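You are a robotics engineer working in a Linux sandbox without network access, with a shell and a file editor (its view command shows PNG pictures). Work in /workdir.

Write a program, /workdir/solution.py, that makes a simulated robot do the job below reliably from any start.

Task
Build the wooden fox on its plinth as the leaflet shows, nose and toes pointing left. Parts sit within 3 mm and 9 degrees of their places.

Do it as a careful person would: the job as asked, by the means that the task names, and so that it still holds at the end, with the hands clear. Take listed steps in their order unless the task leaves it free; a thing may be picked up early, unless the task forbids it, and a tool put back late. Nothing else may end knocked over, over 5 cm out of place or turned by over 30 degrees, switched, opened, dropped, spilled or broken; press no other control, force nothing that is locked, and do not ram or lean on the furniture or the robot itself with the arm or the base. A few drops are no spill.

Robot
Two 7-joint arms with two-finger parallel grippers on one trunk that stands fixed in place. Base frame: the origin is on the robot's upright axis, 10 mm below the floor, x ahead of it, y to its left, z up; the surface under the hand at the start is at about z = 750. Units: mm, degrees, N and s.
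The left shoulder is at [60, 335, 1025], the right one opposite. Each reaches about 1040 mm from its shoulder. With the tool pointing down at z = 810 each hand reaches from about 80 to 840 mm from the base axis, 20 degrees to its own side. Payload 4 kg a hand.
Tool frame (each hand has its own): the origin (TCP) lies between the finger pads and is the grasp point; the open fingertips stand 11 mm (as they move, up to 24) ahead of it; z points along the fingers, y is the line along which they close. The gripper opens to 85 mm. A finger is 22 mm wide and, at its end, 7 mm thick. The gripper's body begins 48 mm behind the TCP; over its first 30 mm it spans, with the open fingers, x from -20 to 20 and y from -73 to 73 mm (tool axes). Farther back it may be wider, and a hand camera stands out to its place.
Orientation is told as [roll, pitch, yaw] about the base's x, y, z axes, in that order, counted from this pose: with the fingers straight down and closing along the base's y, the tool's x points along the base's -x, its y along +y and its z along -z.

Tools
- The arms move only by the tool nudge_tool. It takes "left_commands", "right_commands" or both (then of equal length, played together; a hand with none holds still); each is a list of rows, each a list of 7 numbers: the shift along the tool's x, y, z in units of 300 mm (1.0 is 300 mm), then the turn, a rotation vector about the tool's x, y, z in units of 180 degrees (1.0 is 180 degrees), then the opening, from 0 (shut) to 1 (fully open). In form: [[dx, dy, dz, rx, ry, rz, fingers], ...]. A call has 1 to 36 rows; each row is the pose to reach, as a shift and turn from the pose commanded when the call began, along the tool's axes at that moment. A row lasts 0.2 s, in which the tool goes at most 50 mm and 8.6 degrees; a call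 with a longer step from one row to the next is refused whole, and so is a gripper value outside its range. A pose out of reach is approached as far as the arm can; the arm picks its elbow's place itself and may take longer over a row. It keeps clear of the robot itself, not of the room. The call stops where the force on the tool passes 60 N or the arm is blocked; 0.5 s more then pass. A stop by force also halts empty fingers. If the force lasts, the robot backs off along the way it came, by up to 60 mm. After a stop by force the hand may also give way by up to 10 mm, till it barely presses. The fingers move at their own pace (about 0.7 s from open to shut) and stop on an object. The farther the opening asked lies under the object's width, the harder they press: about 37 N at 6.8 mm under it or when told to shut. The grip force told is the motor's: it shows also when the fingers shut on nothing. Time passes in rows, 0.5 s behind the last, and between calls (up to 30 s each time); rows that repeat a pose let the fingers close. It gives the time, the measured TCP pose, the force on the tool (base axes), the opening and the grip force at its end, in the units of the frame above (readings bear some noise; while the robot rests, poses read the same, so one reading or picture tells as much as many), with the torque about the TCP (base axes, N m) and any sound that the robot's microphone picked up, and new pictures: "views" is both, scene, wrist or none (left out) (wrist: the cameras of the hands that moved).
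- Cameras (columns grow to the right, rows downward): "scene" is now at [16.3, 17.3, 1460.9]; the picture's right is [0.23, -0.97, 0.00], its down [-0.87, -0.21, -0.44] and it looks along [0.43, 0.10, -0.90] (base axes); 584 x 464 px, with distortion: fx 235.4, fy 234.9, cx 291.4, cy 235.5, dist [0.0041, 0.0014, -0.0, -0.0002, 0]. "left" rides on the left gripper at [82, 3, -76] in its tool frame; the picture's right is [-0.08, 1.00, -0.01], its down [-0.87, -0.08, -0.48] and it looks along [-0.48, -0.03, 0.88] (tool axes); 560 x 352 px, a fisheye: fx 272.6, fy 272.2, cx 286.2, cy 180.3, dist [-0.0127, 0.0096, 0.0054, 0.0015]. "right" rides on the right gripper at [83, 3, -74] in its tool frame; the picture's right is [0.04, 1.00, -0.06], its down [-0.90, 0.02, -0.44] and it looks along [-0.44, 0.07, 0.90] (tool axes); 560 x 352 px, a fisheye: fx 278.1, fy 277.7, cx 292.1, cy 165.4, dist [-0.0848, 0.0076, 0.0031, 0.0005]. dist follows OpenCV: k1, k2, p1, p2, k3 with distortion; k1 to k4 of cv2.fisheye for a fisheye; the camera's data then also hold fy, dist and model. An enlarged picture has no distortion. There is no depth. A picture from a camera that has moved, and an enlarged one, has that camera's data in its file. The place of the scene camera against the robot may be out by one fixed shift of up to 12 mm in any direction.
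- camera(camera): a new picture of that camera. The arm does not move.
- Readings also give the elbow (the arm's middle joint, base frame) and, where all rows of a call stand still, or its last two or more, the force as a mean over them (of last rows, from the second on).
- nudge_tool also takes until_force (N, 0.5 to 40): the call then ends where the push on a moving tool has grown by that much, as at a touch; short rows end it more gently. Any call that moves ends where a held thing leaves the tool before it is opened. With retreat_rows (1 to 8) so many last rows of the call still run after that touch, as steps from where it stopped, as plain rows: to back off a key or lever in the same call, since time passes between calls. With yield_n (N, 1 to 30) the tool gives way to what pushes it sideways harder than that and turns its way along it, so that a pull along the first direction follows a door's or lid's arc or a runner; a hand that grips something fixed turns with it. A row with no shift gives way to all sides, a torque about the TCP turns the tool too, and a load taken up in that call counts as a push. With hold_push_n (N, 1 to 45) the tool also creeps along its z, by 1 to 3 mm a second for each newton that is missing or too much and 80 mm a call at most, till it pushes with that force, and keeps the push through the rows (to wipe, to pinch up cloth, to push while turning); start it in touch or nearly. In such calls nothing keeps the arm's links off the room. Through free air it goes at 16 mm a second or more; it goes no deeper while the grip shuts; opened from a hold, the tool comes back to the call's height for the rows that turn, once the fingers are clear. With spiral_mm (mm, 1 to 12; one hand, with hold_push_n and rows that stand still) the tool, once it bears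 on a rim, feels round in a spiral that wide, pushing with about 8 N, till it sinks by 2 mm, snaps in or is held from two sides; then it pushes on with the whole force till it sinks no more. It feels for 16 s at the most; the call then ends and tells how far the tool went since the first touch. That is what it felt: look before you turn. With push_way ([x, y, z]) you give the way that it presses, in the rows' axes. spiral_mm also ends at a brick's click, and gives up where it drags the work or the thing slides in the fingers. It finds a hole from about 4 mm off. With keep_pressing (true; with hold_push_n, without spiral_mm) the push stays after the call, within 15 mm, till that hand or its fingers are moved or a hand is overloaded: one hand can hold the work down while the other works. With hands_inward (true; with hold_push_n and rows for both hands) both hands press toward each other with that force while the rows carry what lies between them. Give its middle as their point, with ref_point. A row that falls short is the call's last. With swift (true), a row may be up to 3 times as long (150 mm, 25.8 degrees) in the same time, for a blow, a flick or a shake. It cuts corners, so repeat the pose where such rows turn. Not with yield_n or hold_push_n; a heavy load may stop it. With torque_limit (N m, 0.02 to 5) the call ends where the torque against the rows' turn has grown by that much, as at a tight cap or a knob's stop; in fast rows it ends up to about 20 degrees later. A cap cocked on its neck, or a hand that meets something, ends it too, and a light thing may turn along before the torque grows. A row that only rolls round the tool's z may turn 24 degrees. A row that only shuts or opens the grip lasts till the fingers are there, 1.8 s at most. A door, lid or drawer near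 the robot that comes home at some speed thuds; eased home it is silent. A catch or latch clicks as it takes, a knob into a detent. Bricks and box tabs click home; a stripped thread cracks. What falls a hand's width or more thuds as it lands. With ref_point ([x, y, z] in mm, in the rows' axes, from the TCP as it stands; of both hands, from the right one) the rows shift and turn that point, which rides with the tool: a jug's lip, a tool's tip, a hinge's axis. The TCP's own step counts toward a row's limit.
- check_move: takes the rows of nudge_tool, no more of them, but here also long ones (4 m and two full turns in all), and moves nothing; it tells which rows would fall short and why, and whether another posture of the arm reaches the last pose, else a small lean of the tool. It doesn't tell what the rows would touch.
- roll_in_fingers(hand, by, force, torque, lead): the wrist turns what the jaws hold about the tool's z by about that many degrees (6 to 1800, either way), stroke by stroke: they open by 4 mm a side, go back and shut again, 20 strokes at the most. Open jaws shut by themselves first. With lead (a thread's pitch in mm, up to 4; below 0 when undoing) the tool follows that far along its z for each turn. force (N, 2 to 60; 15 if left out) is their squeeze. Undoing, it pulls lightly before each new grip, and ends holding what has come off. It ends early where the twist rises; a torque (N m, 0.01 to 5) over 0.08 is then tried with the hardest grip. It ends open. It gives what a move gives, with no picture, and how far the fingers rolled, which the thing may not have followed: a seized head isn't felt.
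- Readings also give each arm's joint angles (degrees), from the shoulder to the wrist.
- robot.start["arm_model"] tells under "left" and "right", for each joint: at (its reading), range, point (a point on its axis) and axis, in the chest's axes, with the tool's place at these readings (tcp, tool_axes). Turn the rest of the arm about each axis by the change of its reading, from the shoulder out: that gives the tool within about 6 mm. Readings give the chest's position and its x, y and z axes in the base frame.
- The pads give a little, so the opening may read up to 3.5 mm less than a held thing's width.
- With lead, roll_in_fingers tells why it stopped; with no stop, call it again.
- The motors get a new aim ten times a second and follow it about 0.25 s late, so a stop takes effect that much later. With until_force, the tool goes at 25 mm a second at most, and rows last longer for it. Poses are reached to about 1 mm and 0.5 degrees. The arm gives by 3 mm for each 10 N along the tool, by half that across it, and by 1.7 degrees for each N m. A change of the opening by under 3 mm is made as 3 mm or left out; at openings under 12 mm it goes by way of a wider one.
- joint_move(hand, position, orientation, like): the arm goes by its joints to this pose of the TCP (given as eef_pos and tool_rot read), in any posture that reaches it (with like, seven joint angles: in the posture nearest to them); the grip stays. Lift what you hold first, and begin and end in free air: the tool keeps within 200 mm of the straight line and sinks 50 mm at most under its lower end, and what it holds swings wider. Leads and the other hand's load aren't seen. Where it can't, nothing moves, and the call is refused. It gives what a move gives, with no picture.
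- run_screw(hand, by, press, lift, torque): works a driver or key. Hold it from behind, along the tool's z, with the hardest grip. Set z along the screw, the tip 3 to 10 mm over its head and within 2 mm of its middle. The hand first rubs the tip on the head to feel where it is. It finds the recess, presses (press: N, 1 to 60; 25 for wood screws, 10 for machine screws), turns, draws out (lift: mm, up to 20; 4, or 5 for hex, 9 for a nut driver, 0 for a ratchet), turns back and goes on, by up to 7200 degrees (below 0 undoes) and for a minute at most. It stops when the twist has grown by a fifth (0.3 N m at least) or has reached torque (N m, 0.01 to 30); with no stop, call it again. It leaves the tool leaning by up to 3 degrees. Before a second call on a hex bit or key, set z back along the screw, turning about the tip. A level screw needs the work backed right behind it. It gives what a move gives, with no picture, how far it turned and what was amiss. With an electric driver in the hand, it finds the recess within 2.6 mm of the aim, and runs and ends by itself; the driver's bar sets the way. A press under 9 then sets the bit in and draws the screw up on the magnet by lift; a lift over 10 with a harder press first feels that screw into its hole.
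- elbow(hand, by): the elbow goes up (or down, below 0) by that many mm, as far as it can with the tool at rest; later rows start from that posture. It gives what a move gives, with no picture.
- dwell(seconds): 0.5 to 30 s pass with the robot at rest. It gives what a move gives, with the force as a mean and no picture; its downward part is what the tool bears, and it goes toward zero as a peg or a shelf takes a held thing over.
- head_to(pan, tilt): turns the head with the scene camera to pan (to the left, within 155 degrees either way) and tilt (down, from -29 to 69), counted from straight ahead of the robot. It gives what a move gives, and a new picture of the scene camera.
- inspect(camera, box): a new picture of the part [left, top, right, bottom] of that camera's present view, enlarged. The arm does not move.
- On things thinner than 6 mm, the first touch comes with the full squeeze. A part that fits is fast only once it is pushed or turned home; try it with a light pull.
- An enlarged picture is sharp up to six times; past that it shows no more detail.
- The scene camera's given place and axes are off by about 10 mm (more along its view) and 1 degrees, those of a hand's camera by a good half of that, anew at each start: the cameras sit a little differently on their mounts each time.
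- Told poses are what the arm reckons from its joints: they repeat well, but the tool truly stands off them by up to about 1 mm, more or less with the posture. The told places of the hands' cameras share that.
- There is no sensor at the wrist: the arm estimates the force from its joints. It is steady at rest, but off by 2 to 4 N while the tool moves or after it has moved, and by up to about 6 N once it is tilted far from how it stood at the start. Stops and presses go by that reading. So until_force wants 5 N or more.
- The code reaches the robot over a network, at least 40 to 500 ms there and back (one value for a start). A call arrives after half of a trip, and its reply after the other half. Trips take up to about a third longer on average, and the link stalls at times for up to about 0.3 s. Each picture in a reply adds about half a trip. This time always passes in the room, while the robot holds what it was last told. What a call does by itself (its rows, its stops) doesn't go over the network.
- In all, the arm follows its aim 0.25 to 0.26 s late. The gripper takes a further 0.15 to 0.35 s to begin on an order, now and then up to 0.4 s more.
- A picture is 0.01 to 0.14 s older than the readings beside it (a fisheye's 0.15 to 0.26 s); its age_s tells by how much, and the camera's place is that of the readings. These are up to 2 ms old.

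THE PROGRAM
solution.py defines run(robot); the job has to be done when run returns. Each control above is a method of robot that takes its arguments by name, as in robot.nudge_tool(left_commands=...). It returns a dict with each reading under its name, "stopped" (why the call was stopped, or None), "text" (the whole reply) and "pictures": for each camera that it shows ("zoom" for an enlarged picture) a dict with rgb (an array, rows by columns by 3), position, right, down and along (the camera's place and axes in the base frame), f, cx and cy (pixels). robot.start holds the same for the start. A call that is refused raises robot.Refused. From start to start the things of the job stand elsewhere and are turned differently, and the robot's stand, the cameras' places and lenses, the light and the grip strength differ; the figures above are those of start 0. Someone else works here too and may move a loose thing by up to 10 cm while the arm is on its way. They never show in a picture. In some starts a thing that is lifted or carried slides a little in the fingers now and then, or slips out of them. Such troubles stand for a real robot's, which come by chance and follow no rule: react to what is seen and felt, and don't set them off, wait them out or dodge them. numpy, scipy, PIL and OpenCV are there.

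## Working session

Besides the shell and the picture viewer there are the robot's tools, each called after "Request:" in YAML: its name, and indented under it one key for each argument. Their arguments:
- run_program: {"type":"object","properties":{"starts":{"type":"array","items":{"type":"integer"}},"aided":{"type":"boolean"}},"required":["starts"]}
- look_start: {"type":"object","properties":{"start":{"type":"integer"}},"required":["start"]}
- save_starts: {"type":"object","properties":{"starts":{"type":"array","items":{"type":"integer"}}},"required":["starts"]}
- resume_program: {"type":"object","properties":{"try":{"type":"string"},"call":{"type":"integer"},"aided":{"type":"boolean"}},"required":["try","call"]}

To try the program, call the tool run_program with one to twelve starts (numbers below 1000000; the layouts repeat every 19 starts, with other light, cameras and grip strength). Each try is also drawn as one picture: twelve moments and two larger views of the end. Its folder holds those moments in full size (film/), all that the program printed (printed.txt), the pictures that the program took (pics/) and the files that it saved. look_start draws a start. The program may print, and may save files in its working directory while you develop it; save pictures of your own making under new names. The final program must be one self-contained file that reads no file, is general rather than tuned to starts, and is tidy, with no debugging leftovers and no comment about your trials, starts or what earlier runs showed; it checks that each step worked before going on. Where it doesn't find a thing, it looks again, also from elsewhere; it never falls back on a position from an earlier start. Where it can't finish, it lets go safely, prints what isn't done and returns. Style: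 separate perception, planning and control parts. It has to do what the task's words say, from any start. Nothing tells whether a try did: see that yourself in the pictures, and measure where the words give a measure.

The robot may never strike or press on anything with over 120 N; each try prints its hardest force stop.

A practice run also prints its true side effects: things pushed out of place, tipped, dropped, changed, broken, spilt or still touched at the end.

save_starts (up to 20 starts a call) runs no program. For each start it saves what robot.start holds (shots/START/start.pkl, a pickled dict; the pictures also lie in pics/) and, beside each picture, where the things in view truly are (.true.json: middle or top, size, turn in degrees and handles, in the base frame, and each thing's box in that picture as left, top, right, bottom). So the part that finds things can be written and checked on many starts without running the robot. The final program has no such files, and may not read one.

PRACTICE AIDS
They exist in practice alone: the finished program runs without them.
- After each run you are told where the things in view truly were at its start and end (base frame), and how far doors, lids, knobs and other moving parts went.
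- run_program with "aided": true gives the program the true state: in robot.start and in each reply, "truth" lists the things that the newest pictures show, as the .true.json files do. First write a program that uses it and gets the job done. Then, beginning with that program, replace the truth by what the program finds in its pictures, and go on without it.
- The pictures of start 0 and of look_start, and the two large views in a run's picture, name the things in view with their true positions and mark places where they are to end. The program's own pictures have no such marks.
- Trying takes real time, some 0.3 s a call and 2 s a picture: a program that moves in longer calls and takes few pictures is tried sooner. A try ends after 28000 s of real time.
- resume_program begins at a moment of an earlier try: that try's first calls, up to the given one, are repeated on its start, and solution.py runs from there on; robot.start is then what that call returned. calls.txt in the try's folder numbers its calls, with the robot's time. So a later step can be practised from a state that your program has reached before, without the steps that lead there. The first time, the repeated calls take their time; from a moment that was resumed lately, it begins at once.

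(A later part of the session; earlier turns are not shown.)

Request:
run_program:
  starts: [500000,500001,500002,500003,500005,500007,500008,500009,500011,500013,500014,500016]

```text
start 500000: the program ran to its end; ended at 865 s after 577 calls; force stops 0; side effects: none; picture: runs/023_start500000/film.png
truly, at the start (base frame, mm): black paw middle [444.0, 225.0, 760.0], turned 91.0 degrees; black paw middle [381.0, 45.0, 760.0], turned -94.0 degrees; black paw middle [362.0, 239.0, 760.0], turned 97.0 degrees; black paw middle [414.0, -51.0, 760.0], turned -142.0 degrees; foreleg block middle [425.0, 503.0, 745.0], turned -151.0 degrees; foreleg block middle [560.0, -95.0, 762.0], turned 6.0 degrees; thigh block middle [441.0, -200.0, 762.0], turned 17.0 degrees; thigh block middle [526.0, 212.0, 762.0], turned 98.0 degrees; chest block middle [658.0, 269.0, 760.0], turned -160.0 degrees; haunch block middle [482.0, 379.0, 760.0], turned 106.0 degrees; back block middle [667.0, 17.0, 754.0], turned -31.0 degrees; neck block middle [368.0, 471.0, 760.0], turned 98.0 degrees; fox head middle [682.0, -146.0, 762.0], turned -60.0 degrees; fox ear middle [423.0, 312.0, 760.0], turned 123.0 degrees; fox ear middle [577.0, -263.0, 760.0], turned -173.0 degrees; tail block middle [604.0, -106.0, 768.0], turned 26.0 degrees
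truly, at the end (base frame, mm): black paw middle [555.0, 51.0, 779.0], turned -84.0 degrees; black paw middle [581.0, 128.0, 779.0], turned -84.0 degrees; black paw middle [588.0, 55.0, 779.0], turned -84.0 degrees; black paw middle [548.0, 125.0, 779.0], turned -84.0 degrees; foreleg block middle [548.0, 120.0, 803.0], turned -84.0 degrees; foreleg block middle [581.0, 123.0, 803.0], turned -84.0 degrees; thigh block middle [589.0, 52.0, 803.0], turned -83.0 degrees; thigh block middle [556.0, 49.0, 803.0], turned -84.0 degrees; chest block middle [566.0, 116.0, 826.0], turned -84.0 degrees; haunch block middle [572.0, 54.0, 826.0], turned -84.0 degrees; back block middle [569.0, 83.0, 843.0], turned -84.0 degrees; neck block middle [564.0, 133.0, 849.0], turned -84.0 degrees; fox head middle [563.0, 148.0, 873.0], turned -84.0 degrees; fox ear middle [576.0, 136.0, 897.0], turned 96.0 degrees; fox ear middle [552.0, 134.0, 897.0], turned -84.0 degrees; tail block middle [575.0, 34.0, 856.0], turned -84.0 degrees
The fox is built.

start 500001: the program ran to its end; ended at 785 s after 543 calls; force stops 0; side effects: none; picture: runs/023_start500001/film.png
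truly, at the start (base frame, mm): black paw middle [412.0, 258.0, 765.0], turned -51.0 degrees; black paw middle [493.0, 290.0, 765.0], turned 63.0 degrees; black paw middle [361.0, -243.0, 765.0], turned 60.0 degrees; black paw middle [377.0, -26.0, 765.0], turned -156.0 degrees; foreleg block middle [418.0, 339.0, 767.0], turned -25.0 degrees; foreleg block middle [425.0, 217.0, 767.0], turned 148.0 degrees; thigh block middle [603.0, -279.0, 767.0], turned 49.0 degrees; thigh block middle [397.0, 75.0, 767.0], turned -95.0 degrees; chest block middle [488.0, -138.0, 765.0], turned -152.0 degrees; haunch block middle [614.0, 240.0, 765.0], turned 10.0 degrees; back block middle [628.0, 453.0, 758.0], turned 116.0 degrees; neck block middle [398.0, 478.0, 762.0], turned -136.0 degrees; fox head middle [716.0, 271.0, 767.0], turned 168.0 degrees; fox ear middle [627.0, 310.0, 765.0], turned -22.0 degrees; fox ear middle [564.0, -178.0, 765.0], turned -78.0 degrees; tail block middle [589.0, -108.0, 773.0], turned 99.0 degrees
truly, at the end (base frame, mm): black paw middle [563.0, 135.0, 786.0], turned -96.0 degrees; black paw middle [554.0, 50.0, 786.0], turned -96.0 degrees; black paw middle [593.0, 46.0, 786.0], turned -96.0 degrees; black paw middle [601.0, 131.0, 786.0], turned -96.0 degrees; foreleg block middle [563.0, 130.0, 814.0], turned -96.0 degrees; foreleg block middle [601.0, 126.0, 814.0], turned 84.0 degrees; thigh block middle [593.0, 43.0, 814.0], turned -96.0 degrees; thigh block middle [554.0, 47.0, 814.0], turned -96.0 degrees; chest block middle [581.0, 121.0, 842.0], turned -96.0 degrees; haunch block middle [574.0, 48.0, 842.0], turned -96.0 degrees; back block middle [577.0, 83.0, 861.0], turned 84.0 degrees; neck block middle [584.0, 141.0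, 868.0], turned -96.0 degrees; fox head middle [586.0, 158.0, 896.0], turned -96.0 degrees; fox ear middle [598.0, 142.0, 924.0], turned 84.0 degrees; fox ear middle [571.0, 145.0, 924.0], turned -96.0 degrees; tail block middle [572.0, 25.0, 877.0], turned -96.0 degrees
The fox is built.

start 500002: the program ran to its end; ended at 826 s after 584 calls; force stops 0; side effects: none; picture: runs/023_start500002/film.png
truly, at the start (base frame, mm): black paw middle [264.0, 127.0, 763.0], turned -82.0 degrees; black paw middle [371.0, 250.0, 763.0], turned -175.0 degrees; black paw middle [438.0, -292.0, 763.0], turned -105.0 degrees; black paw middle [319.0, -27.0, 763.0], turned 71.0 degrees; foreleg block middle [263.0, 376.0, 765.0], turned -35.0 degrees; foreleg block middle [346.0, 471.0, 765.0], turned 71.0 degrees; thigh block middle [459.0, -213.0, 765.0], turned 160.0 degrees; thigh block middle [332.0, -284.0, 765.0], turned 177.0 degrees; chest block middle [479.0, 474.0, 763.0], turned 0.0 degrees; haunch block middle [305.0, 197.0, 763.0], turned -128.0 degrees; back block middle [522.0, 269.0, 757.0], turned -55.0 degrees; neck block middle [463.0, -75.0, 763.0], turned -47.0 degrees; fox head middle [548.0, -212.0, 765.0], turned -104.0 degrees; fox ear middle [381.0, 346.0, 763.0], turned 91.0 degrees; fox ear middle [353.0, -231.0, 763.0], turned -117.0 degrees; tail block middle [318.0, 396.0, 771.0], turned 165.0 degrees
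truly, at the end (base frame, mm): black paw middle [463.0, 146.0, 782.0], turned -88.0 degrees; black paw middle [432.0, 70.0, 782.0], turned -88.0 degrees; black paw middle [466.0, 71.0, 782.0], turned -88.0 degrees; black paw middle [429.0, 145.0, 782.0], turned -88.0 degrees; foreleg block middle [430.0, 140.0, 806.0], turned 92.0 degrees; foreleg block middle [464.0, 141.0, 806.0], turned 92.0 degrees; thigh block middle [466.0, 69.0, 806.0], turned -88.0 degrees; thigh block middle [432.0, 68.0, 806.0], turned -88.0 degrees; chest block middle [447.0, 135.0, 831.0], turned -88.0 degrees; haunch block middle [449.0, 72.0, 831.0], turned -88.0 degrees; back block middle [448.0, 102.0, 847.0], turned -88.0 degrees; neck block middle [447.0, 153.0, 853.0], turned -88.0 degrees; fox head middle [447.0, 167.0, 877.0], turned -89.0 degrees; fox ear middle [435.0, 155.0, 902.0], turned -88.0 degrees; fox ear middle [459.0, 155.0, 902.0], turned 92.0 degrees; tail block middle [450.0, 52.0, 861.0], turned -88.0 degrees
tip: the left arm did not get through: stopped in row 5 (left hand): the held thing left the tool; the commanded pose is now the measured one
The fox is built.

start 500003: the program ran to its end; ended at 846 s after 618 calls; force stops 0; side effects: none; picture: runs/023_start500003/film.png
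truly, at the start (base frame, mm): black paw middle [408.0, 287.0, 755.0], turned 155.0 degrees; black paw middle [424.0, 2.0, 755.0], turned -105.0 degrees; black paw middle [428.0, 83.0, 755.0], turned 171.0 degrees; black paw middle [487.0, -463.0, 737.0], turned -89.0 degrees; foreleg block middle [579.0, 310.0, 757.0], turned -118.0 degrees; foreleg block middle [404.0, 223.0, 757.0], turned 147.0 degrees; thigh block middle [496.0, -366.0, 757.0], turned 172.0 degrees; thigh block middle [468.0, -55.0, 757.0], turned 62.0 degrees; chest block middle [532.0, 171.0, 755.0], turned 163.0 degrees; haunch block middle [676.0, 336.0, 755.0], turned 30.0 degrees; back block middle [676.0, 245.0, 749.0], turned 40.0 degrees; neck block middle [568.0, 389.0, 746.0], turned 45.0 degrees; fox head middle [581.0, -306.0, 757.0], turned -138.0 degrees; fox ear middle [383.0, 177.0, 746.0], turned 90.0 degrees; fox ear middle [638.0, -391.0, 755.0], turned 142.0 degrees; tail block middle [657.0, -226.0, 763.0], turned -178.0 degrees
truly, at the end (base frame, mm): black paw middle [599.0, 19.0, 776.0], turned -85.0 degrees; black paw middle [636.0, 23.0, 776.0], turned -85.0 degrees; black paw middle [643.0, -58.0, 776.0], turned -85.0 degrees; black paw middle [607.0, -62.0, 776.0], turned -85.0 degrees; foreleg block middle [600.0, 14.0, 802.0], turned -85.0 degrees; foreleg block middle [636.0, 18.0, 802.0], turned 95.0 degrees; thigh block middle [607.0, -64.0, 802.0], turned -85.0 degrees; thigh block middle [644.0, -61.0, 802.0], turned -85.0 degrees; chest block middle [619.0, 10.0, 828.0], turned -85.0 degrees; haunch block middle [625.0, -59.0, 828.0], turned -85.0 degrees; back block middle [622.0, -26.0, 846.0], turned -85.0 degrees; neck block middle [618.0,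 29.0, 853.0], turned -85.0 degrees; fox head middle [616.0, 45.0, 879.0], turned -85.0 degrees; fox ear middle [605.0, 31.0, 906.0], turned -85.0 degrees; fox ear middle [631.0, 33.0, 906.0], turned 95.0 degrees; tail block middle [628.0, -81.0, 861.0], turned -84.0 degrees
haunch: the haunch is not where it was seen
The fox is built.

start 500005: the program ran to its end; ended at 823 s after 570 calls; force stops 0; side effects: none; picture: runs/023_start500005/film.png
truly, at the start (base frame, mm): black paw middle [600.0, -28.0, 765.0], turned -52.0 degrees; black paw middle [663.0, 293.0, 765.0], turned -131.0 degrees; black paw middle [475.0, 180.0, 765.0], turned -162.0 degrees; black paw middle [490.0, 18.0, 765.0], turned 136.0 degrees; foreleg block middle [615.0, 383.0, 767.0], turned 27.0 degrees; foreleg block middle [441.0, 255.0, 767.0], turned -119.0 degrees; thigh block middle [669.0, -231.0, 767.0], turned -117.0 degrees; thigh block middle [466.0, -323.0, 758.0], turned -61.0 degrees; chest block middle [500.0, 493.0, 761.0], turned -84.0 degrees; haunch block middle [557.0, -188.0, 765.0], turned 90.0 degrees; back block middle [754.0, 341.0, 759.0], turned 123.0 degrees; neck block middle [644.0, 235.0, 765.0], turned 105.0 degrees; fox head middle [744.0, 234.0, 767.0], turned -35.0 degrees; fox ear middle [680.0, 335.0, 765.0], turned 74.0 degrees; fox ear middle [772.0, -221.0, 765.0], turned 49.0 degrees; tail block middle [691.0, -107.0, 772.0], turned -99.0 degrees
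truly, at the end (base frame, mm): black paw middle [680.0, 72.0, 783.0], turned -87.0 degrees; black paw middle [676.0, 146.0, 783.0], turned -88.0 degrees; black paw middle [646.0, 70.0, 783.0], turned -87.0 degrees; black paw middle [643.0, 144.0, 783.0], turned -88.0 degrees; foreleg block middle [677.0, 141.0, 807.0], turned -88.0 degrees; foreleg block middle [644.0, 140.0, 807.0], turned -88.0 degrees; thigh block middle [680.0, 70.0, 807.0], turned -87.0 degrees; thigh block middle [647.0, 68.0, 807.0], turned -87.0 degrees; chest block middle [661.0, 135.0, 831.0], turned -88.0 degrees; haunch block middle [663.0, 72.0, 831.0], turned -87.0 degrees; back block middle [662.0, 102.0, 848.0], turned 92.0 degrees; neck block middle [660.0, 152.0, 854.0], turned -88.0 degrees; fox head middle [660.0, 167.0, 878.0], turned -87.0 degrees; fox ear middle [672.0, 155.0, 902.0], turned 93.0 degrees; fox ear middle [648.0, 154.0, 902.0], turned 93.0 degrees; tail block middle [664.0, 52.0, 861.0], turned -87.0 degrees
tip: the tail has tipped
The fox is built.

start 500007: the program ran to its end; ended at 59 s after 35 calls; force stops 0; side effects: none; picture: runs/023_start500007/film.png
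truly, at the start (base frame, mm): black paw middle [462.0, 354.0, 765.0], turned -37.0 degrees; black paw middle [339.0, 95.0, 765.0], turned 47.0 degrees; black paw middle [420.0, 159.0, 765.0], turned -71.0 degrees; black paw middle [531.0, -114.0, 765.0], turned -29.0 degrees; foreleg block middle [399.0, 266.0, 767.0], turned 132.0 degrees; foreleg block middle [343.0, 145.0, 767.0], turned 40.0 degrees; thigh block middle [527.0, -326.0, 767.0], turned -111.0 degrees; thigh block middle [377.0, -121.0, 767.0], turned 169.0 degrees; chest block middle [418.0, -374.0, 765.0], turned -43.0 degrees; haunch block middle [326.0, 323.0, 765.0], turned -57.0 degrees; back block middle [668.0, 51.0, 758.0], turned 129.0 degrees; neck block middle [352.0, 239.0, 765.0], turned -158.0 degrees; fox head middle [573.0, 413.0, 767.0], turned -118.0 degrees; fox ear middle [503.0, 143.0, 765.0], turned 32.0 degrees; fox ear middle [600.0, -317.0, 765.0], turned -102.0 degrees; tail block middle [567.0, -189.0, 773.0], turned -112.0 degrees
truly, at the end (base frame, mm): black paw middle [462.0, 354.0, 765.0], turned -37.0 degrees; black paw middle [339.0, 95.0, 765.0], turned 47.0 degrees; black paw middle [420.0, 159.0, 765.0], turned -71.0 degrees; black paw middle [531.0, -114.0, 765.0], turned -29.0 degrees; foreleg block middle [399.0, 266.0, 767.0], turned 132.0 degrees; foreleg block middle [343.0, 145.0, 767.0], turned 40.0 degrees; thigh block middle [527.0, -326.0, 767.0], turned -111.0 degrees; thigh block middle [377.0, -121.0, 767.0], turned 169.0 degrees; chest block middle [418.0, -374.0, 765.0], turned -43.0 degrees; haunch block middle [326.0, 323.0, 765.0], turned -57.0 degrees; back block middle [668.0, 51.0, 758.0], turned 129.0 degrees; neck block middle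 [352.0, 239.0, 765.0], turned -158.0 degrees; fox head middle [573.0, 413.0, 767.0], turned -118.0 degrees; fox ear middle [503.0, 143.0, 765.0], turned 32.0 degrees; fox ear middle [600.0, -317.0, 765.0], turned -102.0 degrees; tail block middle [567.0, -189.0, 773.0], turned -112.0 degrees
the left arm did not get through: it fell short
the left arm did not get through: it fell short
the left arm did not get through: it fell short
the plinth was not found
Not done: paw, paw, paw, paw, foreleg, foreleg, thigh, thigh, haunch, chest, back, neck, head, ear, ear, tail, tip.

start 500008: the program ran to its end; ended at 722 s after 512 calls; force stops 0; side effects: none; picture: runs/023_start500008/film.png
truly, at the start (base frame, mm): black paw middle [425.0, 350.0, 756.0], turned 150.0 degrees; black paw middle [403.0, 424.0, 756.0], turned -104.0 degrees; black paw middle [431.0, -54.0, 756.0], turned 138.0 degrees; black paw middle [388.0, -28.0, 756.0], turned -166.0 degrees; foreleg block middle [483.0, 421.0, 758.0], turned 49.0 degrees; foreleg block middle [428.0, 302.0, 758.0], turned -107.0 degrees; thigh block middle [565.0, -269.0, 758.0], turned 32.0 degrees; thigh block middle [431.0, -231.0, 758.0], turned -105.0 degrees; chest block middle [377.0, 190.0, 755.0], turned -87.0 degrees; haunch block middle [576.0, -341.0, 756.0], turned 138.0 degrees; back block middle [647.0, 218.0, 750.0], turned -66.0 degrees; neck block middle [496.0, 359.0, 756.0], turned -137.0 degrees; fox head middle [645.0, 376.0, 758.0], turned -130.0 degrees; fox ear middle [428.0, 76.0, 756.0], turned 112.0 degrees; fox ear middle [501.0, -331.0, 756.0], turned 108.0 degrees; tail block middle [583.0, -165.0, 764.0], turned -123.0 degrees
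truly, at the end (base frame, mm): black paw middle [564.0, -12.0, 776.0], turned -94.0 degrees; black paw middle [600.0, -15.0, 776.0], turned -94.0 degrees; black paw middle [606.0, 65.0, 776.0], turned -94.0 degrees; black paw middle [570.0, 68.0, 776.0], turned -94.0 degrees; foreleg block middle [569.0, 63.0, 802.0], turned 86.0 degrees; foreleg block middle [606.0, 60.0, 802.0], turned -94.0 degrees; thigh block middle [600.0, -18.0, 802.0], turned -94.0 degrees; thigh block middle [564.0, -15.0, 802.0], turned -94.0 degrees; chest block middle [587.0, 55.0, 828.0], turned -94.0 degrees; haunch block middle [582.0, -13.0, 828.0], turned -94.0 degrees; back block middle [585.0, 19.0, 846.0], turned -94.0 degrees; neck block middle [589.0, 74.0, 853.0], turned -94.0 degrees; fox head middle [590.0, 89.0, 879.0], turned -94.0 degrees; fox ear middle [576.0, 77.0, 905.0], turned -94.0 degrees; fox ear middle [603.0, 75.0, 905.0], turned -94.0 degrees; tail block middle [581.0, -35.0, 861.0], turned -94.0 degrees
The fox is built.

start 500009: the program ran to its end; ended at 963 s after 600 calls; force stops 0; side effects: none; picture: runs/023_start500009/film.png
truly, at the start (base frame, mm): black paw middle [401.0, -6.0, 774.0], turned 125.0 degrees; black paw middle [375.0, -144.0, 774.0], turned 25.0 degrees; black paw middle [495.0, -152.0, 774.0], turned 27.0 degrees; black paw middle [377.0, -240.0, 774.0], turned -145.0 degrees; foreleg block middle [327.0, 249.0, 776.0], turned 86.0 degrees; foreleg block middle [353.0, -8.0, 776.0], turned -120.0 degrees; thigh block middle [422.0, -392.0, 776.0], turned 120.0 degrees; thigh block middle [600.0, -424.0, 776.0], turned 116.0 degrees; chest block middle [542.0, 363.0, 771.0], turned 95.0 degrees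; haunch block middle [592.0, -316.0, 774.0], turned 93.0 degrees; back block middle [621.0, 196.0, 767.0], turned 30.0 degrees; neck block middle [476.0, 233.0, 774.0], turned 86.0 degrees; fox head middle [668.0, 130.0, 776.0], turned -169.0 degrees; fox ear middle [447.0, 120.0, 774.0], turned -16.0 degrees; fox ear middle [590.0, -383.0, 774.0], turned -166.0 degrees; tail block middle [619.0, -246.0, 782.0], turned -24.0 degrees
truly, at the end (base frame, mm): black paw middle [546.0, 2.0, 795.0], turned -85.0 degrees; black paw middle [553.0, -82.0, 795.0], turned -85.0 degrees; black paw middle [583.0, 6.0, 795.0], turned -85.0 degrees; black paw middle [591.0, -78.0, 795.0], turned -85.0 degrees; foreleg block middle [546.0, -3.0, 822.0], turned -85.0 degrees; foreleg block middle [584.0, 0.0, 822.0], turned -85.0 degrees; thigh block middle [554.0, -84.0, 822.0], turned -85.0 degrees; thigh block middle [592.0, -81.0, 822.0], turned -85.0 degrees; chest block middle [566.0, -8.0, 849.0], turned -85.0 degrees; haunch block middle [573.0, -79.0, 849.0], turned -85.0 degrees; back block middle [569.0, -46.0, 868.0], turned 95.0 degrees; neck block middle [565.0, 11.0, 875.0], turned -85.0 degrees; fox head middle [563.0, 28.0, 902.0], turned -85.0 degrees; fox ear middle [551.0, 12.0, 929.0], turned -85.0 degrees; fox ear middle [578.0, 15.0, 929.0], turned -85.0 degrees; tail block middle [575.0, -102.0, 883.0], turned -85.0 degrees
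The fox is built.

start 500011: the program ran to its end; ended at 934 s after 560 calls; force stops 0; side effects: none; picture: runs/023_start500011/film.png
truly, at the start (base frame, mm): black paw middle [378.0, -26.0, 769.0], turned 70.0 degrees; black paw middle [364.0, 192.0, 769.0], turned 7.0 degrees; black paw middle [479.0, -144.0, 769.0], turned 153.0 degrees; black paw middle [333.0, -102.0, 769.0], turned -91.0 degrees; foreleg block middle [475.0, 355.0, 771.0], turned 72.0 degrees; foreleg block middle [341.0, -160.0, 771.0], turned 52.0 degrees; thigh block middle [505.0, -366.0, 771.0], turned -110.0 degrees; thigh block middle [418.0, -132.0, 771.0], turned -121.0 degrees; chest block middle [632.0, -14.0, 769.0], turned -24.0 degrees; haunch block middle [515.0, 244.0, 769.0], turned 11.0 degrees; back block middle [646.0, 126.0, 763.0], turned 112.0 degrees; neck block middle [453.0, 116.0, 769.0], turned -57.0 degrees; fox head middle [653.0, -299.0, 771.0], turned -129.0 degrees; fox ear middle [304.0, 72.0, 753.0], turned -45.0 degrees; fox ear middle [419.0, -292.0, 769.0], turned 38.0 degrees; tail block middle [565.0, -217.0, 777.0], turned -114.0 degrees
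truly, at the end (base frame, mm): black paw middle [517.0, 23.0, 788.0], turned -90.0 degrees; black paw middle [517.0, -53.0, 788.0], turned -90.0 degrees; black paw middle [551.0, 23.0, 788.0], turned -90.0 degrees; black paw middle [551.0, -53.0, 788.0], turned -90.0 degrees; foreleg block middle [552.0, 18.0, 813.0], turned 90.0 degrees; foreleg block middle [517.0, 18.0, 813.0], turned 90.0 degrees; thigh block middle [517.0, -56.0, 813.0], turned -90.0 degrees; thigh block middle [552.0, -56.0, 813.0], turned -90.0 degrees; chest block middle [535.0, 13.0, 837.0], turned -90.0 degrees; haunch block middle [535.0, -53.0, 837.0], turned -90.0 degrees; back block middle [535.0, -22.0, 854.0], turned 90.0 degrees; neck block middle [535.0, 30.0, 860.0], turned -90.0 degrees; fox head middle [535.0, 46.0, 885.0], turned -90.0 degrees; fox ear middle [523.0, 33.0, 910.0], turned -90.0 degrees; fox ear middle [547.0, 33.0, 910.0], turned -90.0 degrees; tail block middle [535.0, -73.0, 868.0], turned -90.0 degrees
The fox is built.

start 500013: the program ran to its end; ended at 817 s after 535 calls; force stops 0; side effects: none; picture: runs/023_start500013/film.png
truly, at the start (base frame, mm): black paw middle [302.0, 359.0, 763.0], turned -155.0 degrees; black paw middle [317.0, 303.0, 763.0], turned -63.0 degrees; black paw middle [325.0, -78.0, 763.0], turned -158.0 degrees; black paw middle [458.0, -128.0, 763.0], turned 118.0 degrees; foreleg block middle [284.0, 142.0, 756.0], turned -81.0 degrees; foreleg block middle [464.0, 172.0, 765.0], turned -104.0 degrees; thigh block middle [394.0, -329.0, 765.0], turned -64.0 degrees; thigh block middle [331.0, -306.0, 765.0], turned -147.0 degrees; chest block middle [311.0, 32.0, 763.0], turned 20.0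 degrees; haunch block middle [471.0, -310.0, 763.0], turned -37.0 degrees; back block middle [569.0, 175.0, 756.0], turned -167.0 degrees; neck block middle [519.0, -192.0, 763.0], turned -160.0 degrees; fox head middle [641.0, 77.0, 759.0], turned 165.0 degrees; fox ear middle [380.0, 84.0, 763.0], turned -142.0 degrees; fox ear middle [438.0, -385.0, 763.0], turned 100.0 degrees; tail block middle [382.0, 274.0, 771.0], turned 91.0 degrees
truly, at the end (base frame, mm): black paw middle [486.0, 35.0, 782.0], turned -87.0 degrees; black paw middle [525.0, -44.0, 782.0], turned -87.0 degrees; black paw middle [489.0, -45.0, 782.0], turned -87.0 degrees; black paw middle [521.0, 36.0, 782.0], turned -87.0 degrees; foreleg block middle [486.0, 30.0, 808.0], turned -87.0 degrees; foreleg block middle [522.0, 31.0, 808.0], turned 93.0 degrees; thigh block middle [489.0, -48.0, 808.0], turned -87.0 degrees; thigh block middle [525.0, -46.0, 808.0], turned -87.0 degrees; chest block middle [504.0, 24.0, 834.0], turned -87.0 degrees; haunch block middle [508.0, -44.0, 834.0], turned -87.0 degrees; back block middle [506.0, -11.0, 852.0], turned -88.0 degrees; neck block middle [504.0, 43.0, 858.0], turned -88.0 degrees; fox head middle [503.0, 59.0, 884.0], turned -88.0 degrees; fox ear middle [517.0, 47.0, 910.0], turned 92.0 degrees; fox ear middle [491.0, 45.0, 910.0], turned -88.0 degrees; tail block middle [509.0, -65.0, 866.0], turned -87.0 degrees
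The fox is built.

start 500014: the program ran to its end; ended at 742 s after 528 calls; force stops 0; side effects: none; picture: runs/023_start500014/film.png
truly, at the start (base frame, mm): black paw middle [420.0, -273.0, 768.0], turned -23.0 degrees; black paw middle [390.0, 251.0, 768.0], turned -163.0 degrees; black paw middle [338.0, -412.0, 768.0], turned -88.0 degrees; black paw middle [390.0, -189.0, 768.0], turned 137.0 degrees; foreleg block middle [383.0, 115.0, 771.0], turned 32.0 degrees; foreleg block middle [438.0, 84.0, 771.0], turned 5.0 degrees; thigh block middle [596.0, -430.0, 771.0], turned -97.0 degrees; thigh block middle [405.0, -344.0, 771.0], turned -175.0 degrees; chest block middle [467.0, -399.0, 768.0], turned 128.0 degrees; haunch block middle [387.0, -118.0, 768.0], turned 0.0 degrees; back block middle [621.0, 145.0, 762.0], turned 0.0 degrees; neck block middle [531.0, 266.0, 768.0], turned -112.0 degrees; fox head middle [667.0, -79.0, 771.0], turned -121.0 degrees; fox ear middle [394.0, -28.0, 768.0], turned -28.0 degrees; fox ear middle [339.0, -477.0, 768.0], turned -158.0 degrees; tail block middle [569.0, -299.0, 777.0], turned -77.0 degrees
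truly, at the end (base frame, mm): black paw middle [542.0, -64.0, 790.0], turned -96.0 degrees; black paw middle [534.0, -149.0, 790.0], turned -96.0 degrees; black paw middle [572.0, -153.0, 790.0], turned -96.0 degrees; black paw middle [580.0, -68.0, 790.0], turned -96.0 degrees; foreleg block middle [542.0, -70.0, 817.0], turned -96.0 degrees; foreleg block middle [580.0, -74.0, 817.0], turned -96.0 degrees; thigh block middle [534.0, -152.0, 817.0], turned -96.0 degrees; thigh block middle [572.0, -156.0, 817.0], turned -96.0 degrees; chest block middle [561.0, -78.0, 845.0], turned -96.0 degrees; haunch block middle [553.0, -151.0, 845.0], turned -96.0 degrees; back block middle [557.0, -117.0, 864.0], turned -96.0 degrees; neck block middle [563.0, -58.0, 871.0], turned -96.0 degrees; fox head middle [565.0, -42.0, 898.0], turned -96.0 degrees; fox ear middle [577.0, -58.0, 926.0], turned -96.0 degrees; fox ear middle [550.0, -55.0, 926.0], turned 84.0 degrees; tail block middle [551.0, -174.0, 879.0], turned -95.0 degrees
The fox is built.

start 500016: the program ran to its end; ended at 857 s after 530 calls; force stops 0; side effects: none; picture: runs/023_start500016/film.png
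truly, at the start (base frame, mm): black paw middle [429.0, 351.0, 755.0], turned 87.0 degrees; black paw middle [471.0, 82.0, 755.0], turned -45.0 degrees; black paw middle [480.0, -397.0, 755.0], turned -126.0 degrees; black paw middle [458.0, -92.0, 755.0], turned 159.0 degrees; foreleg block middle [433.0, -17.0, 757.0], turned -52.0 degrees; foreleg block middle [520.0, 375.0, 757.0], turned -124.0 degrees; thigh block middle [675.0, -334.0, 757.0], turned -61.0 degrees; thigh block middle [468.0, -29.0, 757.0], turned -92.0 degrees; chest block middle [503.0, 291.0, 755.0], turned 45.0 degrees; haunch block middle [737.0, 129.0, 755.0], turned -14.0 degrees; back block middle [716.0, -35.0, 749.0], turned 129.0 degrees; neck block middle [615.0, -194.0, 755.0], turned -33.0 degrees; fox head middle [570.0, -314.0, 757.0], turned 158.0 degrees; fox ear middle [628.0, 363.0, 755.0], turned -25.0 degrees; fox ear middle [442.0, -276.0, 755.0], turned -65.0 degrees; tail block middle [452.0, 201.0, 763.0], turned -118.0 degrees
truly, at the end (base frame, mm): black paw middle [630.0, 21.0, 774.0], turned -93.0 degrees; black paw middle [625.0, -56.0, 774.0], turned -93.0 degrees; black paw middle [591.0, -53.0, 774.0], turned -93.0 degrees; black paw middle [595.0, 23.0, 774.0], turned -93.0 degrees; foreleg block middle [630.0, 17.0, 799.0], turned -94.0 degrees; foreleg block middle [595.0, 19.0, 799.0], turned -94.0 degrees; thigh block middle [591.0, -56.0, 799.0], turned -93.0 degrees; thigh block middle [625.0, -58.0, 799.0], turned -93.0 degrees; chest block middle [612.0, 12.0, 824.0], turned -94.0 degrees; haunch block middle [608.0, -54.0, 824.0], turned -93.0 degrees; back block middle [610.0, -23.0, 841.0], turned -93.0 degrees; neck block middle [614.0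, 30.0, 847.0], turned -94.0 degrees; fox head middle [615.0, 45.0, 872.0], turned -94.0 degrees; fox ear middle [626.0, 31.0, 897.0], turned 87.0 degrees; fox ear middle [602.0, 33.0, 897.0], turned -93.0 degrees; tail block middle [607.0, -75.0, 854.0], turned -94.0 degrees
tip: the right arm did not get through: stopped in row 1 (right hand): the held thing left the tool; the commanded pose is now the measured one
The fox is built.
```

```bash
cd /workdir && ls runs/023_start500007 runs/023_start500007/pics | head -60; cut -c1-420 runs/023_start500007/calls.txt | head -50
```

```text
runs/023_start500007:
calls.txt
film
film.png
pics
printed.txt
solution.py

runs/023_start500007/pics:
000_left.json
000_left.png
000_right.json
000_right.png
000_scene.json
000_scene.png
001_left.json
001_left.png
002_right.json
002_right.png
012_scene.json
012_scene.png
023_scene.json
023_scene.png
036_scene.json
036_scene.png
1 0.2 s camera
2 0.7 s camera
3 3.6 s elbow
4 5.2 s nudge_tool
5 6.4 s elbow
6 7.8 s nudge_tool
7 8.9 s elbow
8 10.3 s elbow
9 12.8 s nudge_tool
10 14.2 s head_to
11 15.7 s elbow
12 18.8 s nudge_tool
13 19.8 s nudge_tool
14 21.1 s elbow
15 22.9 s nudge_tool
16 25.9 s elbow
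17 27.7 s nudge_tool
18 28.8 s elbow
19 30.4 s head_to
20 31.8 s elbow
21 33.7 s nudge_tool
22 35.2 s elbow
23 37.4 s nudge_tool
24 38.4 s nudge_tool
25 39.7 s elbow
26 41.6 s nudge_tool
27 44.5 s elbow
28 46.3 s nudge_tool
29 47.4 s elbow
30 49.1 s head_to
31 50.6 s elbow
32 53.2 s nudge_tool
33 54.8 s elbow
34 57.6 s nudge_tool
35 58.7 s nudge_tool
```

```bash
cd /workdir && cat src/30_kinematics.py src/40_control.py
```

```text
# ======================================================================================
# Planning
# ======================================================================================

class Kinematics:
    """An arm as shoulder, elbow and wrist, with the elbow held as high as it goes."""

    def __init__(self, start, side):
        model = start["arm_model"][side]
        chest = pose(np.array(start["chest axes"]).T, start["chest position"])
        self.shoulder, elbow, wrist = apply(chest, model["point"])[1::2]
        self.upper = norm(elbow - self.shoulder)
        self.fore = norm(wrist - elbow)
        self.hand = norm(apply(chest, model["tcp"]) - wrist)
        self.span = self.upper + self.fore - 4
        hinge = np.array(model["tool_axes"]) @ model["axis"][5]
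        self.roll_sign = np.sign(np.dot(model["tool_axes"][2], model["axis"][6]))
        self.roll_zero = self.roll_sign * model["at"][6] + np.degrees(np.arctan2(hinge[1], hinge[0]))

    def wrist(self, tool):
        return tool[:3, 3] - self.hand * tool[:3, 2]

    def stretch(self, tool):
        return norm(self.wrist(tool) - self.shoulder)

    def elbow(self, tool):
        line = unit(self.wrist(tool) - self.shoulder)
        length = np.clip(self.stretch(tool), 150, self.span)
        along = (self.upper ** 2 - self.fore ** 2 + length ** 2) / (2 * length)
        rise = np.sqrt(self.upper ** 2 - along ** 2)
        return self.shoulder + along * line + rise * unit(Z - line[2] * line)

    def wrist_angles(self, tool):
        """The last three joints: twist of the forearm, bend of the wrist, roll of the hand."""
        elbow = self.elbow(tool)
        forearm = unit(self.wrist(tool) - elbow)
        hinge = np.cross(forearm, tool[:3, 2])
        roll = self.roll_zero - np.degrees(np.arctan2(hinge @ tool[:3, 1], hinge @ tool[:3, 0]))
        return (angle_between(hinge, np.cross(elbow - self.shoulder, forearm)),
                angle_between(forearm, tool[:3, 2]), (roll + 180) % 360 - 180)

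    def reaches(self, tool):
        """Whether the arm gets there within its joints' ranges, clear of the trunk and the other arm."""
        twisted, bend, roll = self.wrist_angles(tool)
        ahead, aside, _ = self.wrist(tool)
        return (270 < self.stretch(tool) < self.span and twisted < 92 and 30 < bend < 114 and abs(roll) < 168
                and ahead > 170 and aside * np.sign(self.shoulder[1]) > -185)

    def eased(self, tool, pivot=None):
        """The pose leaned about the pivot, or else its TCP, just enough to come within reach."""
        pivot = tool[:3, 3] if pivot is None else pivot
        axis = np.cross(pivot - self.shoulder, Z) * (1 if self.stretch(tool) > 400 else -1)
        for lean in range(0, 41, 2):
            leaned = pose(turn(axis, lean), pivot) @ shift(-pivot) @ tool
            if 265 < self.stretch(leaned) < self.span and self.wrist_angles(leaned)[1] < 114:
                return leaned
        return tool

    def rolled(self, tool, roll):
        """The pose turned about its z so that the last joint reads the given angle."""
        return tool @ pose(turn(Z, roll - self.wrist_angles(tool)[2]))

    def above(self, point, roll):
        """The rotation of a hand that points down at the point with this angle of its last joint."""
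        return self.rolled(pose(FINGERS_DOWN, point + 150 * Z), roll)[:3, :3]

    def aside(self, work):
        """Where the hand waits: before its shoulder, or farther out if the work lies to its side."""
        return self.shoulder + [410, work[1] if work[1] * self.shoulder[1] > 0 else 0, 55]

    def sweep(self, start, goal, start_roll):
        """Poses along the line from start to goal that turn the way the last joint allows.
        A wide swing of the hand goes by way of pointing down, where the wrist is well bent."""
        first, last = self.wrist_angles(start)[2], self.wrist_angles(goal)[2]
        first += 360 * round((start_roll - first) / 360)
        before, after = start[:3, 2], goal[:3, 2]
        midway = -Z if angle_between(before, after) > 40 else unit(before + after)
        lean = 2 * max(angle_between(before, midway), angle_between(after, midway))
        count = int(max(gap(start, goal)[0] / 42, lean / 6, abs(last - first) / 15)) + 1
        path = []
        for share in np.arange(1, count + 1) / count:
            pointing = midway + ramp(share, 0.5, 0) * (before - midway) + ramp(share, 0.5, 1) * (after - midway)
            tool = pose(turn_between(before, pointing) @ start[:3, :3], (start + share * (goal - start))[:3, 3])
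            path.append(self.rolled(self.eased(tool), first + share * (last - first)))
        return path

# ======================================================================================
# Control
# ======================================================================================

class Rig:
    """The link to the robot; it keeps the newest readings."""

    def __init__(self, robot):
        self.robot = robot
        self.readings = robot.start

    def call(self, control, **arguments):
        try:
            reply = getattr(self.robot, control)(**arguments)
        except self.robot.Refused as refusal:
            raise Trouble(f"{control} was refused: {refusal}") from refusal
        if "left_eef_pos" in reply:
            self.readings = reply
        return reply

    def picture(self, camera):
        return self.call("camera", camera=camera)["pictures"][camera]

    def zoom(self, camera, frame, points, covers=()):
        """An enlarged view of the points by the camera that now stands at this frame."""
        box = camera.box_around(apply(inv(frame), points))
        if box is None:
            raise Trouble(f"the {camera.name} camera does not face the place")
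        return View(self.call("inspect", camera=camera.name, box=box)["pictures"]["zoom"], camera, covers)


class Arm:
    def __init__(self, rig, side):
        self.rig, self.side = rig, side
        self.kinematics = Kinematics(rig.robot.start, side)
        self.camera = Camera(side, rig.picture(side))
        self.told_mount = inv(self.tool) @ told_frame(self.camera.lens)
        self.opening = min(self.width, 85)
        self.aim, self.free_moves = self.tool, 1
        self.held = self.grasp = None
        self.home = self.kinematics.aside(np.zeros(3))

    def reading(self, name):
        return self.rig.readings[f"{self.side}_{name}"]

    @property
    def tool(self):
        rotation = Rotation.from_euler("xyz", self.reading("tool_rot"), degrees=True)
        return pose(rotation.as_matrix() @ FINGERS_DOWN, self.reading("eef_pos"))

    @property
    def width(self):
        return self.reading("width")

    @property
    def force(self):
        return norm(self.reading("ft_force"))

    @property
    def roll(self):
        return self.kinematics.roll_sign * self.reading("joint angles")[6]

    @property
    def mount(self):
        return self.told_mount @ self.camera.correction

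    @property
    def solids(self):
        return [solid.at(self.tool) for solid in hand_solids(round(self.width + 1))]

    @property
    def holding(self):
        return self.reading("gripper_force") > 4 and self.width > 6

    def lookout(self, point, distance, rotation, slant=12, aside=0):
        """A tool pose from which the hand's camera sees the point at these angles to the fingers."""
        sight = turn(Y, -slant) @ turn(X, aside) @ Z
        return self.kinematics.eased(pose(rotation, point - rotation @ (self.mount[:3, 3] + distance * sight)), point)

    def look(self, points):
        return self.rig.zoom(self.camera, self.tool @ self.mount, points, self.solids[:6])

    def follow(self, path, step=48, swing=8, rest=0, free=False, **options):
        """Goes through the poses in straight lines. Returns why it ended early, or None."""
        path = list(path)
        if swing > 8.5:
            options["swift"] = True
        while path:
            poses = [self.aim]
            while path and len(poses) <= 36 - rest:
                distance, angle = gap(poses[-1], path[0])
                count = int(max(distance / step, angle / swing)) + 1
                poses.append(path.pop(0) if count == 1 else blend(poses[-1], path[0], 1 / count))
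            rows = [[*(untwist(inv(self.aim) @ tool) / [300, 300, 300, 180, 180, 180]).tolist(), self.opening / 85]
                    for tool in poses[1:] + poses[-1:] * rest]
            reply = self.rig.call("nudge_tool", **{f"{self.side}_commands": rows}, **options)
            if reply["stopped"]:
                self.aim, self.free_moves = self.tool, 0
                return reply["stopped"]
            # Rows count from the commanded pose, which is not told: in free air it is the readings' mean.
            self.aim = poses[-1]
            if free and self.force < 9:
                distance, angle = gap(self.tool, self.aim)
                self.free_moves = self.free_moves + 1 if distance < 1.5 and angle < 1 else 1
                self.aim = blend(self.aim, self.tool, 1 / min(self.free_moves, 5))
        return None

    def go(self, path, tolerance=1.5, **options):
        """Goes through free air to the last of the poses."""
        stopped = self.follow(path, free=True, **options)
        if not stopped and self.force < 8 and gap(self.aim, path[-1])[0] > tolerance:
            stopped = self.follow(path[-1:], free=True, **options)
        if stopped or gap(self.tool, path[-1])[0] > tolerance + 3.5:
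            raise Trouble(f"the {self.side} arm did not get through: {stopped or 'it fell short'}")

    def cruise(self, path):
        """Goes a long way through free air. A turning hand swings the elbow aside, toward a wall
        maybe, so it goes in stages and raises the elbow between them."""
        def near(tool):
            return gap(self.aim, tool)[1] + angle_between(self.aim[:3, 2], tool[:3, 2]) < 50

        self.raise_elbow()
        while path:
            count = 1 + len(list(takewhile(near, path[1:])))
            stage, path = path[:count], path[count:]
            self.go(stage, tolerance=20 if path else 1.5, swing=20, rest=0 if path else 2)
            self.raise_elbow()

    def raise_elbow(self):
        elbow, best = self.reading("elbow"), self.kinematics.elbow(self.tool)
        outward = (elbow[1] - best[1]) * np.sign(self.kinematics.shoulder[1])
        if not -110 < outward < 35:
            self.rig.call("elbow", hand=self.side, by=200)

    def feel(self, goal, force):
        """Goes gently toward the goal till it is there or meets that much force."""
        self.follow([goal], step=4, until_force=force)

    def probe(self, point):
        """The height at which the shut fingers touch the level surface near this point."""
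        self.opening = 0
        tips = self.kinematics.rolled(pose(FINGERS_DOWN, point), np.clip(self.roll, -130, 130))
        above = self.kinematics.eased(shift((fingertip(0) + 25) * Z) @ tips, point + 25 * Z)
        self.go([self.kinematics.eased(shift(40 * Z) @ above), above])
        self.feel(shift(-50 * Z) @ above, 6)
        height = hand_corners(self.tool, 0)[:, 2].min()
        self.go([above, self.kinematics.eased(shift(40 * Z) @ above)])
        self.opening = 85
        if abs(height - point[2]) > 14:
            raise Trouble(f"the {self.side} hand felt no surface where it was seen")
        return height

    def push_home(self, tool):
        """Lowers what is held to this pose, and rocks it round if it catches. Tells whether it bears there."""
        def height():
            return self.tool[2, 3] - tool[2, 3]

        self.go([shift(above * Z) @ tool for above in (19, 12)], step=8, rest=1)
        aim = shift((tool - self.tool)[:3, 3].clip(-1, 1) * (0.7, 0.7, 0)) @ tool
        self.follow([shift(above * Z) @ aim for above in (10, -5)], step=4, until_force=22)
        for radius in (0.7, 1.5):
            if 2 < height() < 10:
                self.follow([shift(offset) @ aim for offset in (*disc(-Z, radius), -5 * Z)], step=4.5)
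        home = -3.5 < height() < 2
        if home:
            self.follow([shift(min(height() - 0.5, -1) * Z) @ aim])
        return home

    def set_fingers(self, opening):
        self.opening = float(np.clip(opening, 0, 85))
        self.follow([self.aim], rest=1)

    def park(self, route=None):
        """Takes the hand up to its own side, out of the way of the other arm and the scene camera.
        It goes straight there unless it is given a function that finds a route."""
        kinematics = self.kinematics
        home = kinematics.rolled(pose(FINGERS_DOWN, self.home), np.clip(self.roll, -130, 130))
        if gap(self.tool, home)[0] > 20:
            try:
                self.cruise(route(self, home) if route else kinematics.sweep(self.tool, home, self.roll))
            except Trouble:
                self.unwind(kinematics.rolled(home, 0))

    def unwind(self, tool):
        """Goes by the joints to the pose, with the elbow up and the wrist amid its range."""
        angles = Rotation.from_matrix(tool[:3, :3] @ FINGERS_DOWN).as_euler("xyz", degrees=True)
        self.rig.call("joint_move", hand=self.side, position=tool[:3, 3].tolist(), orientation=angles.tolist(),
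                      like=[0, 15, 0, 85, 0, 80, 0])
        self.aim, self.free_moves = self.tool, 0
```

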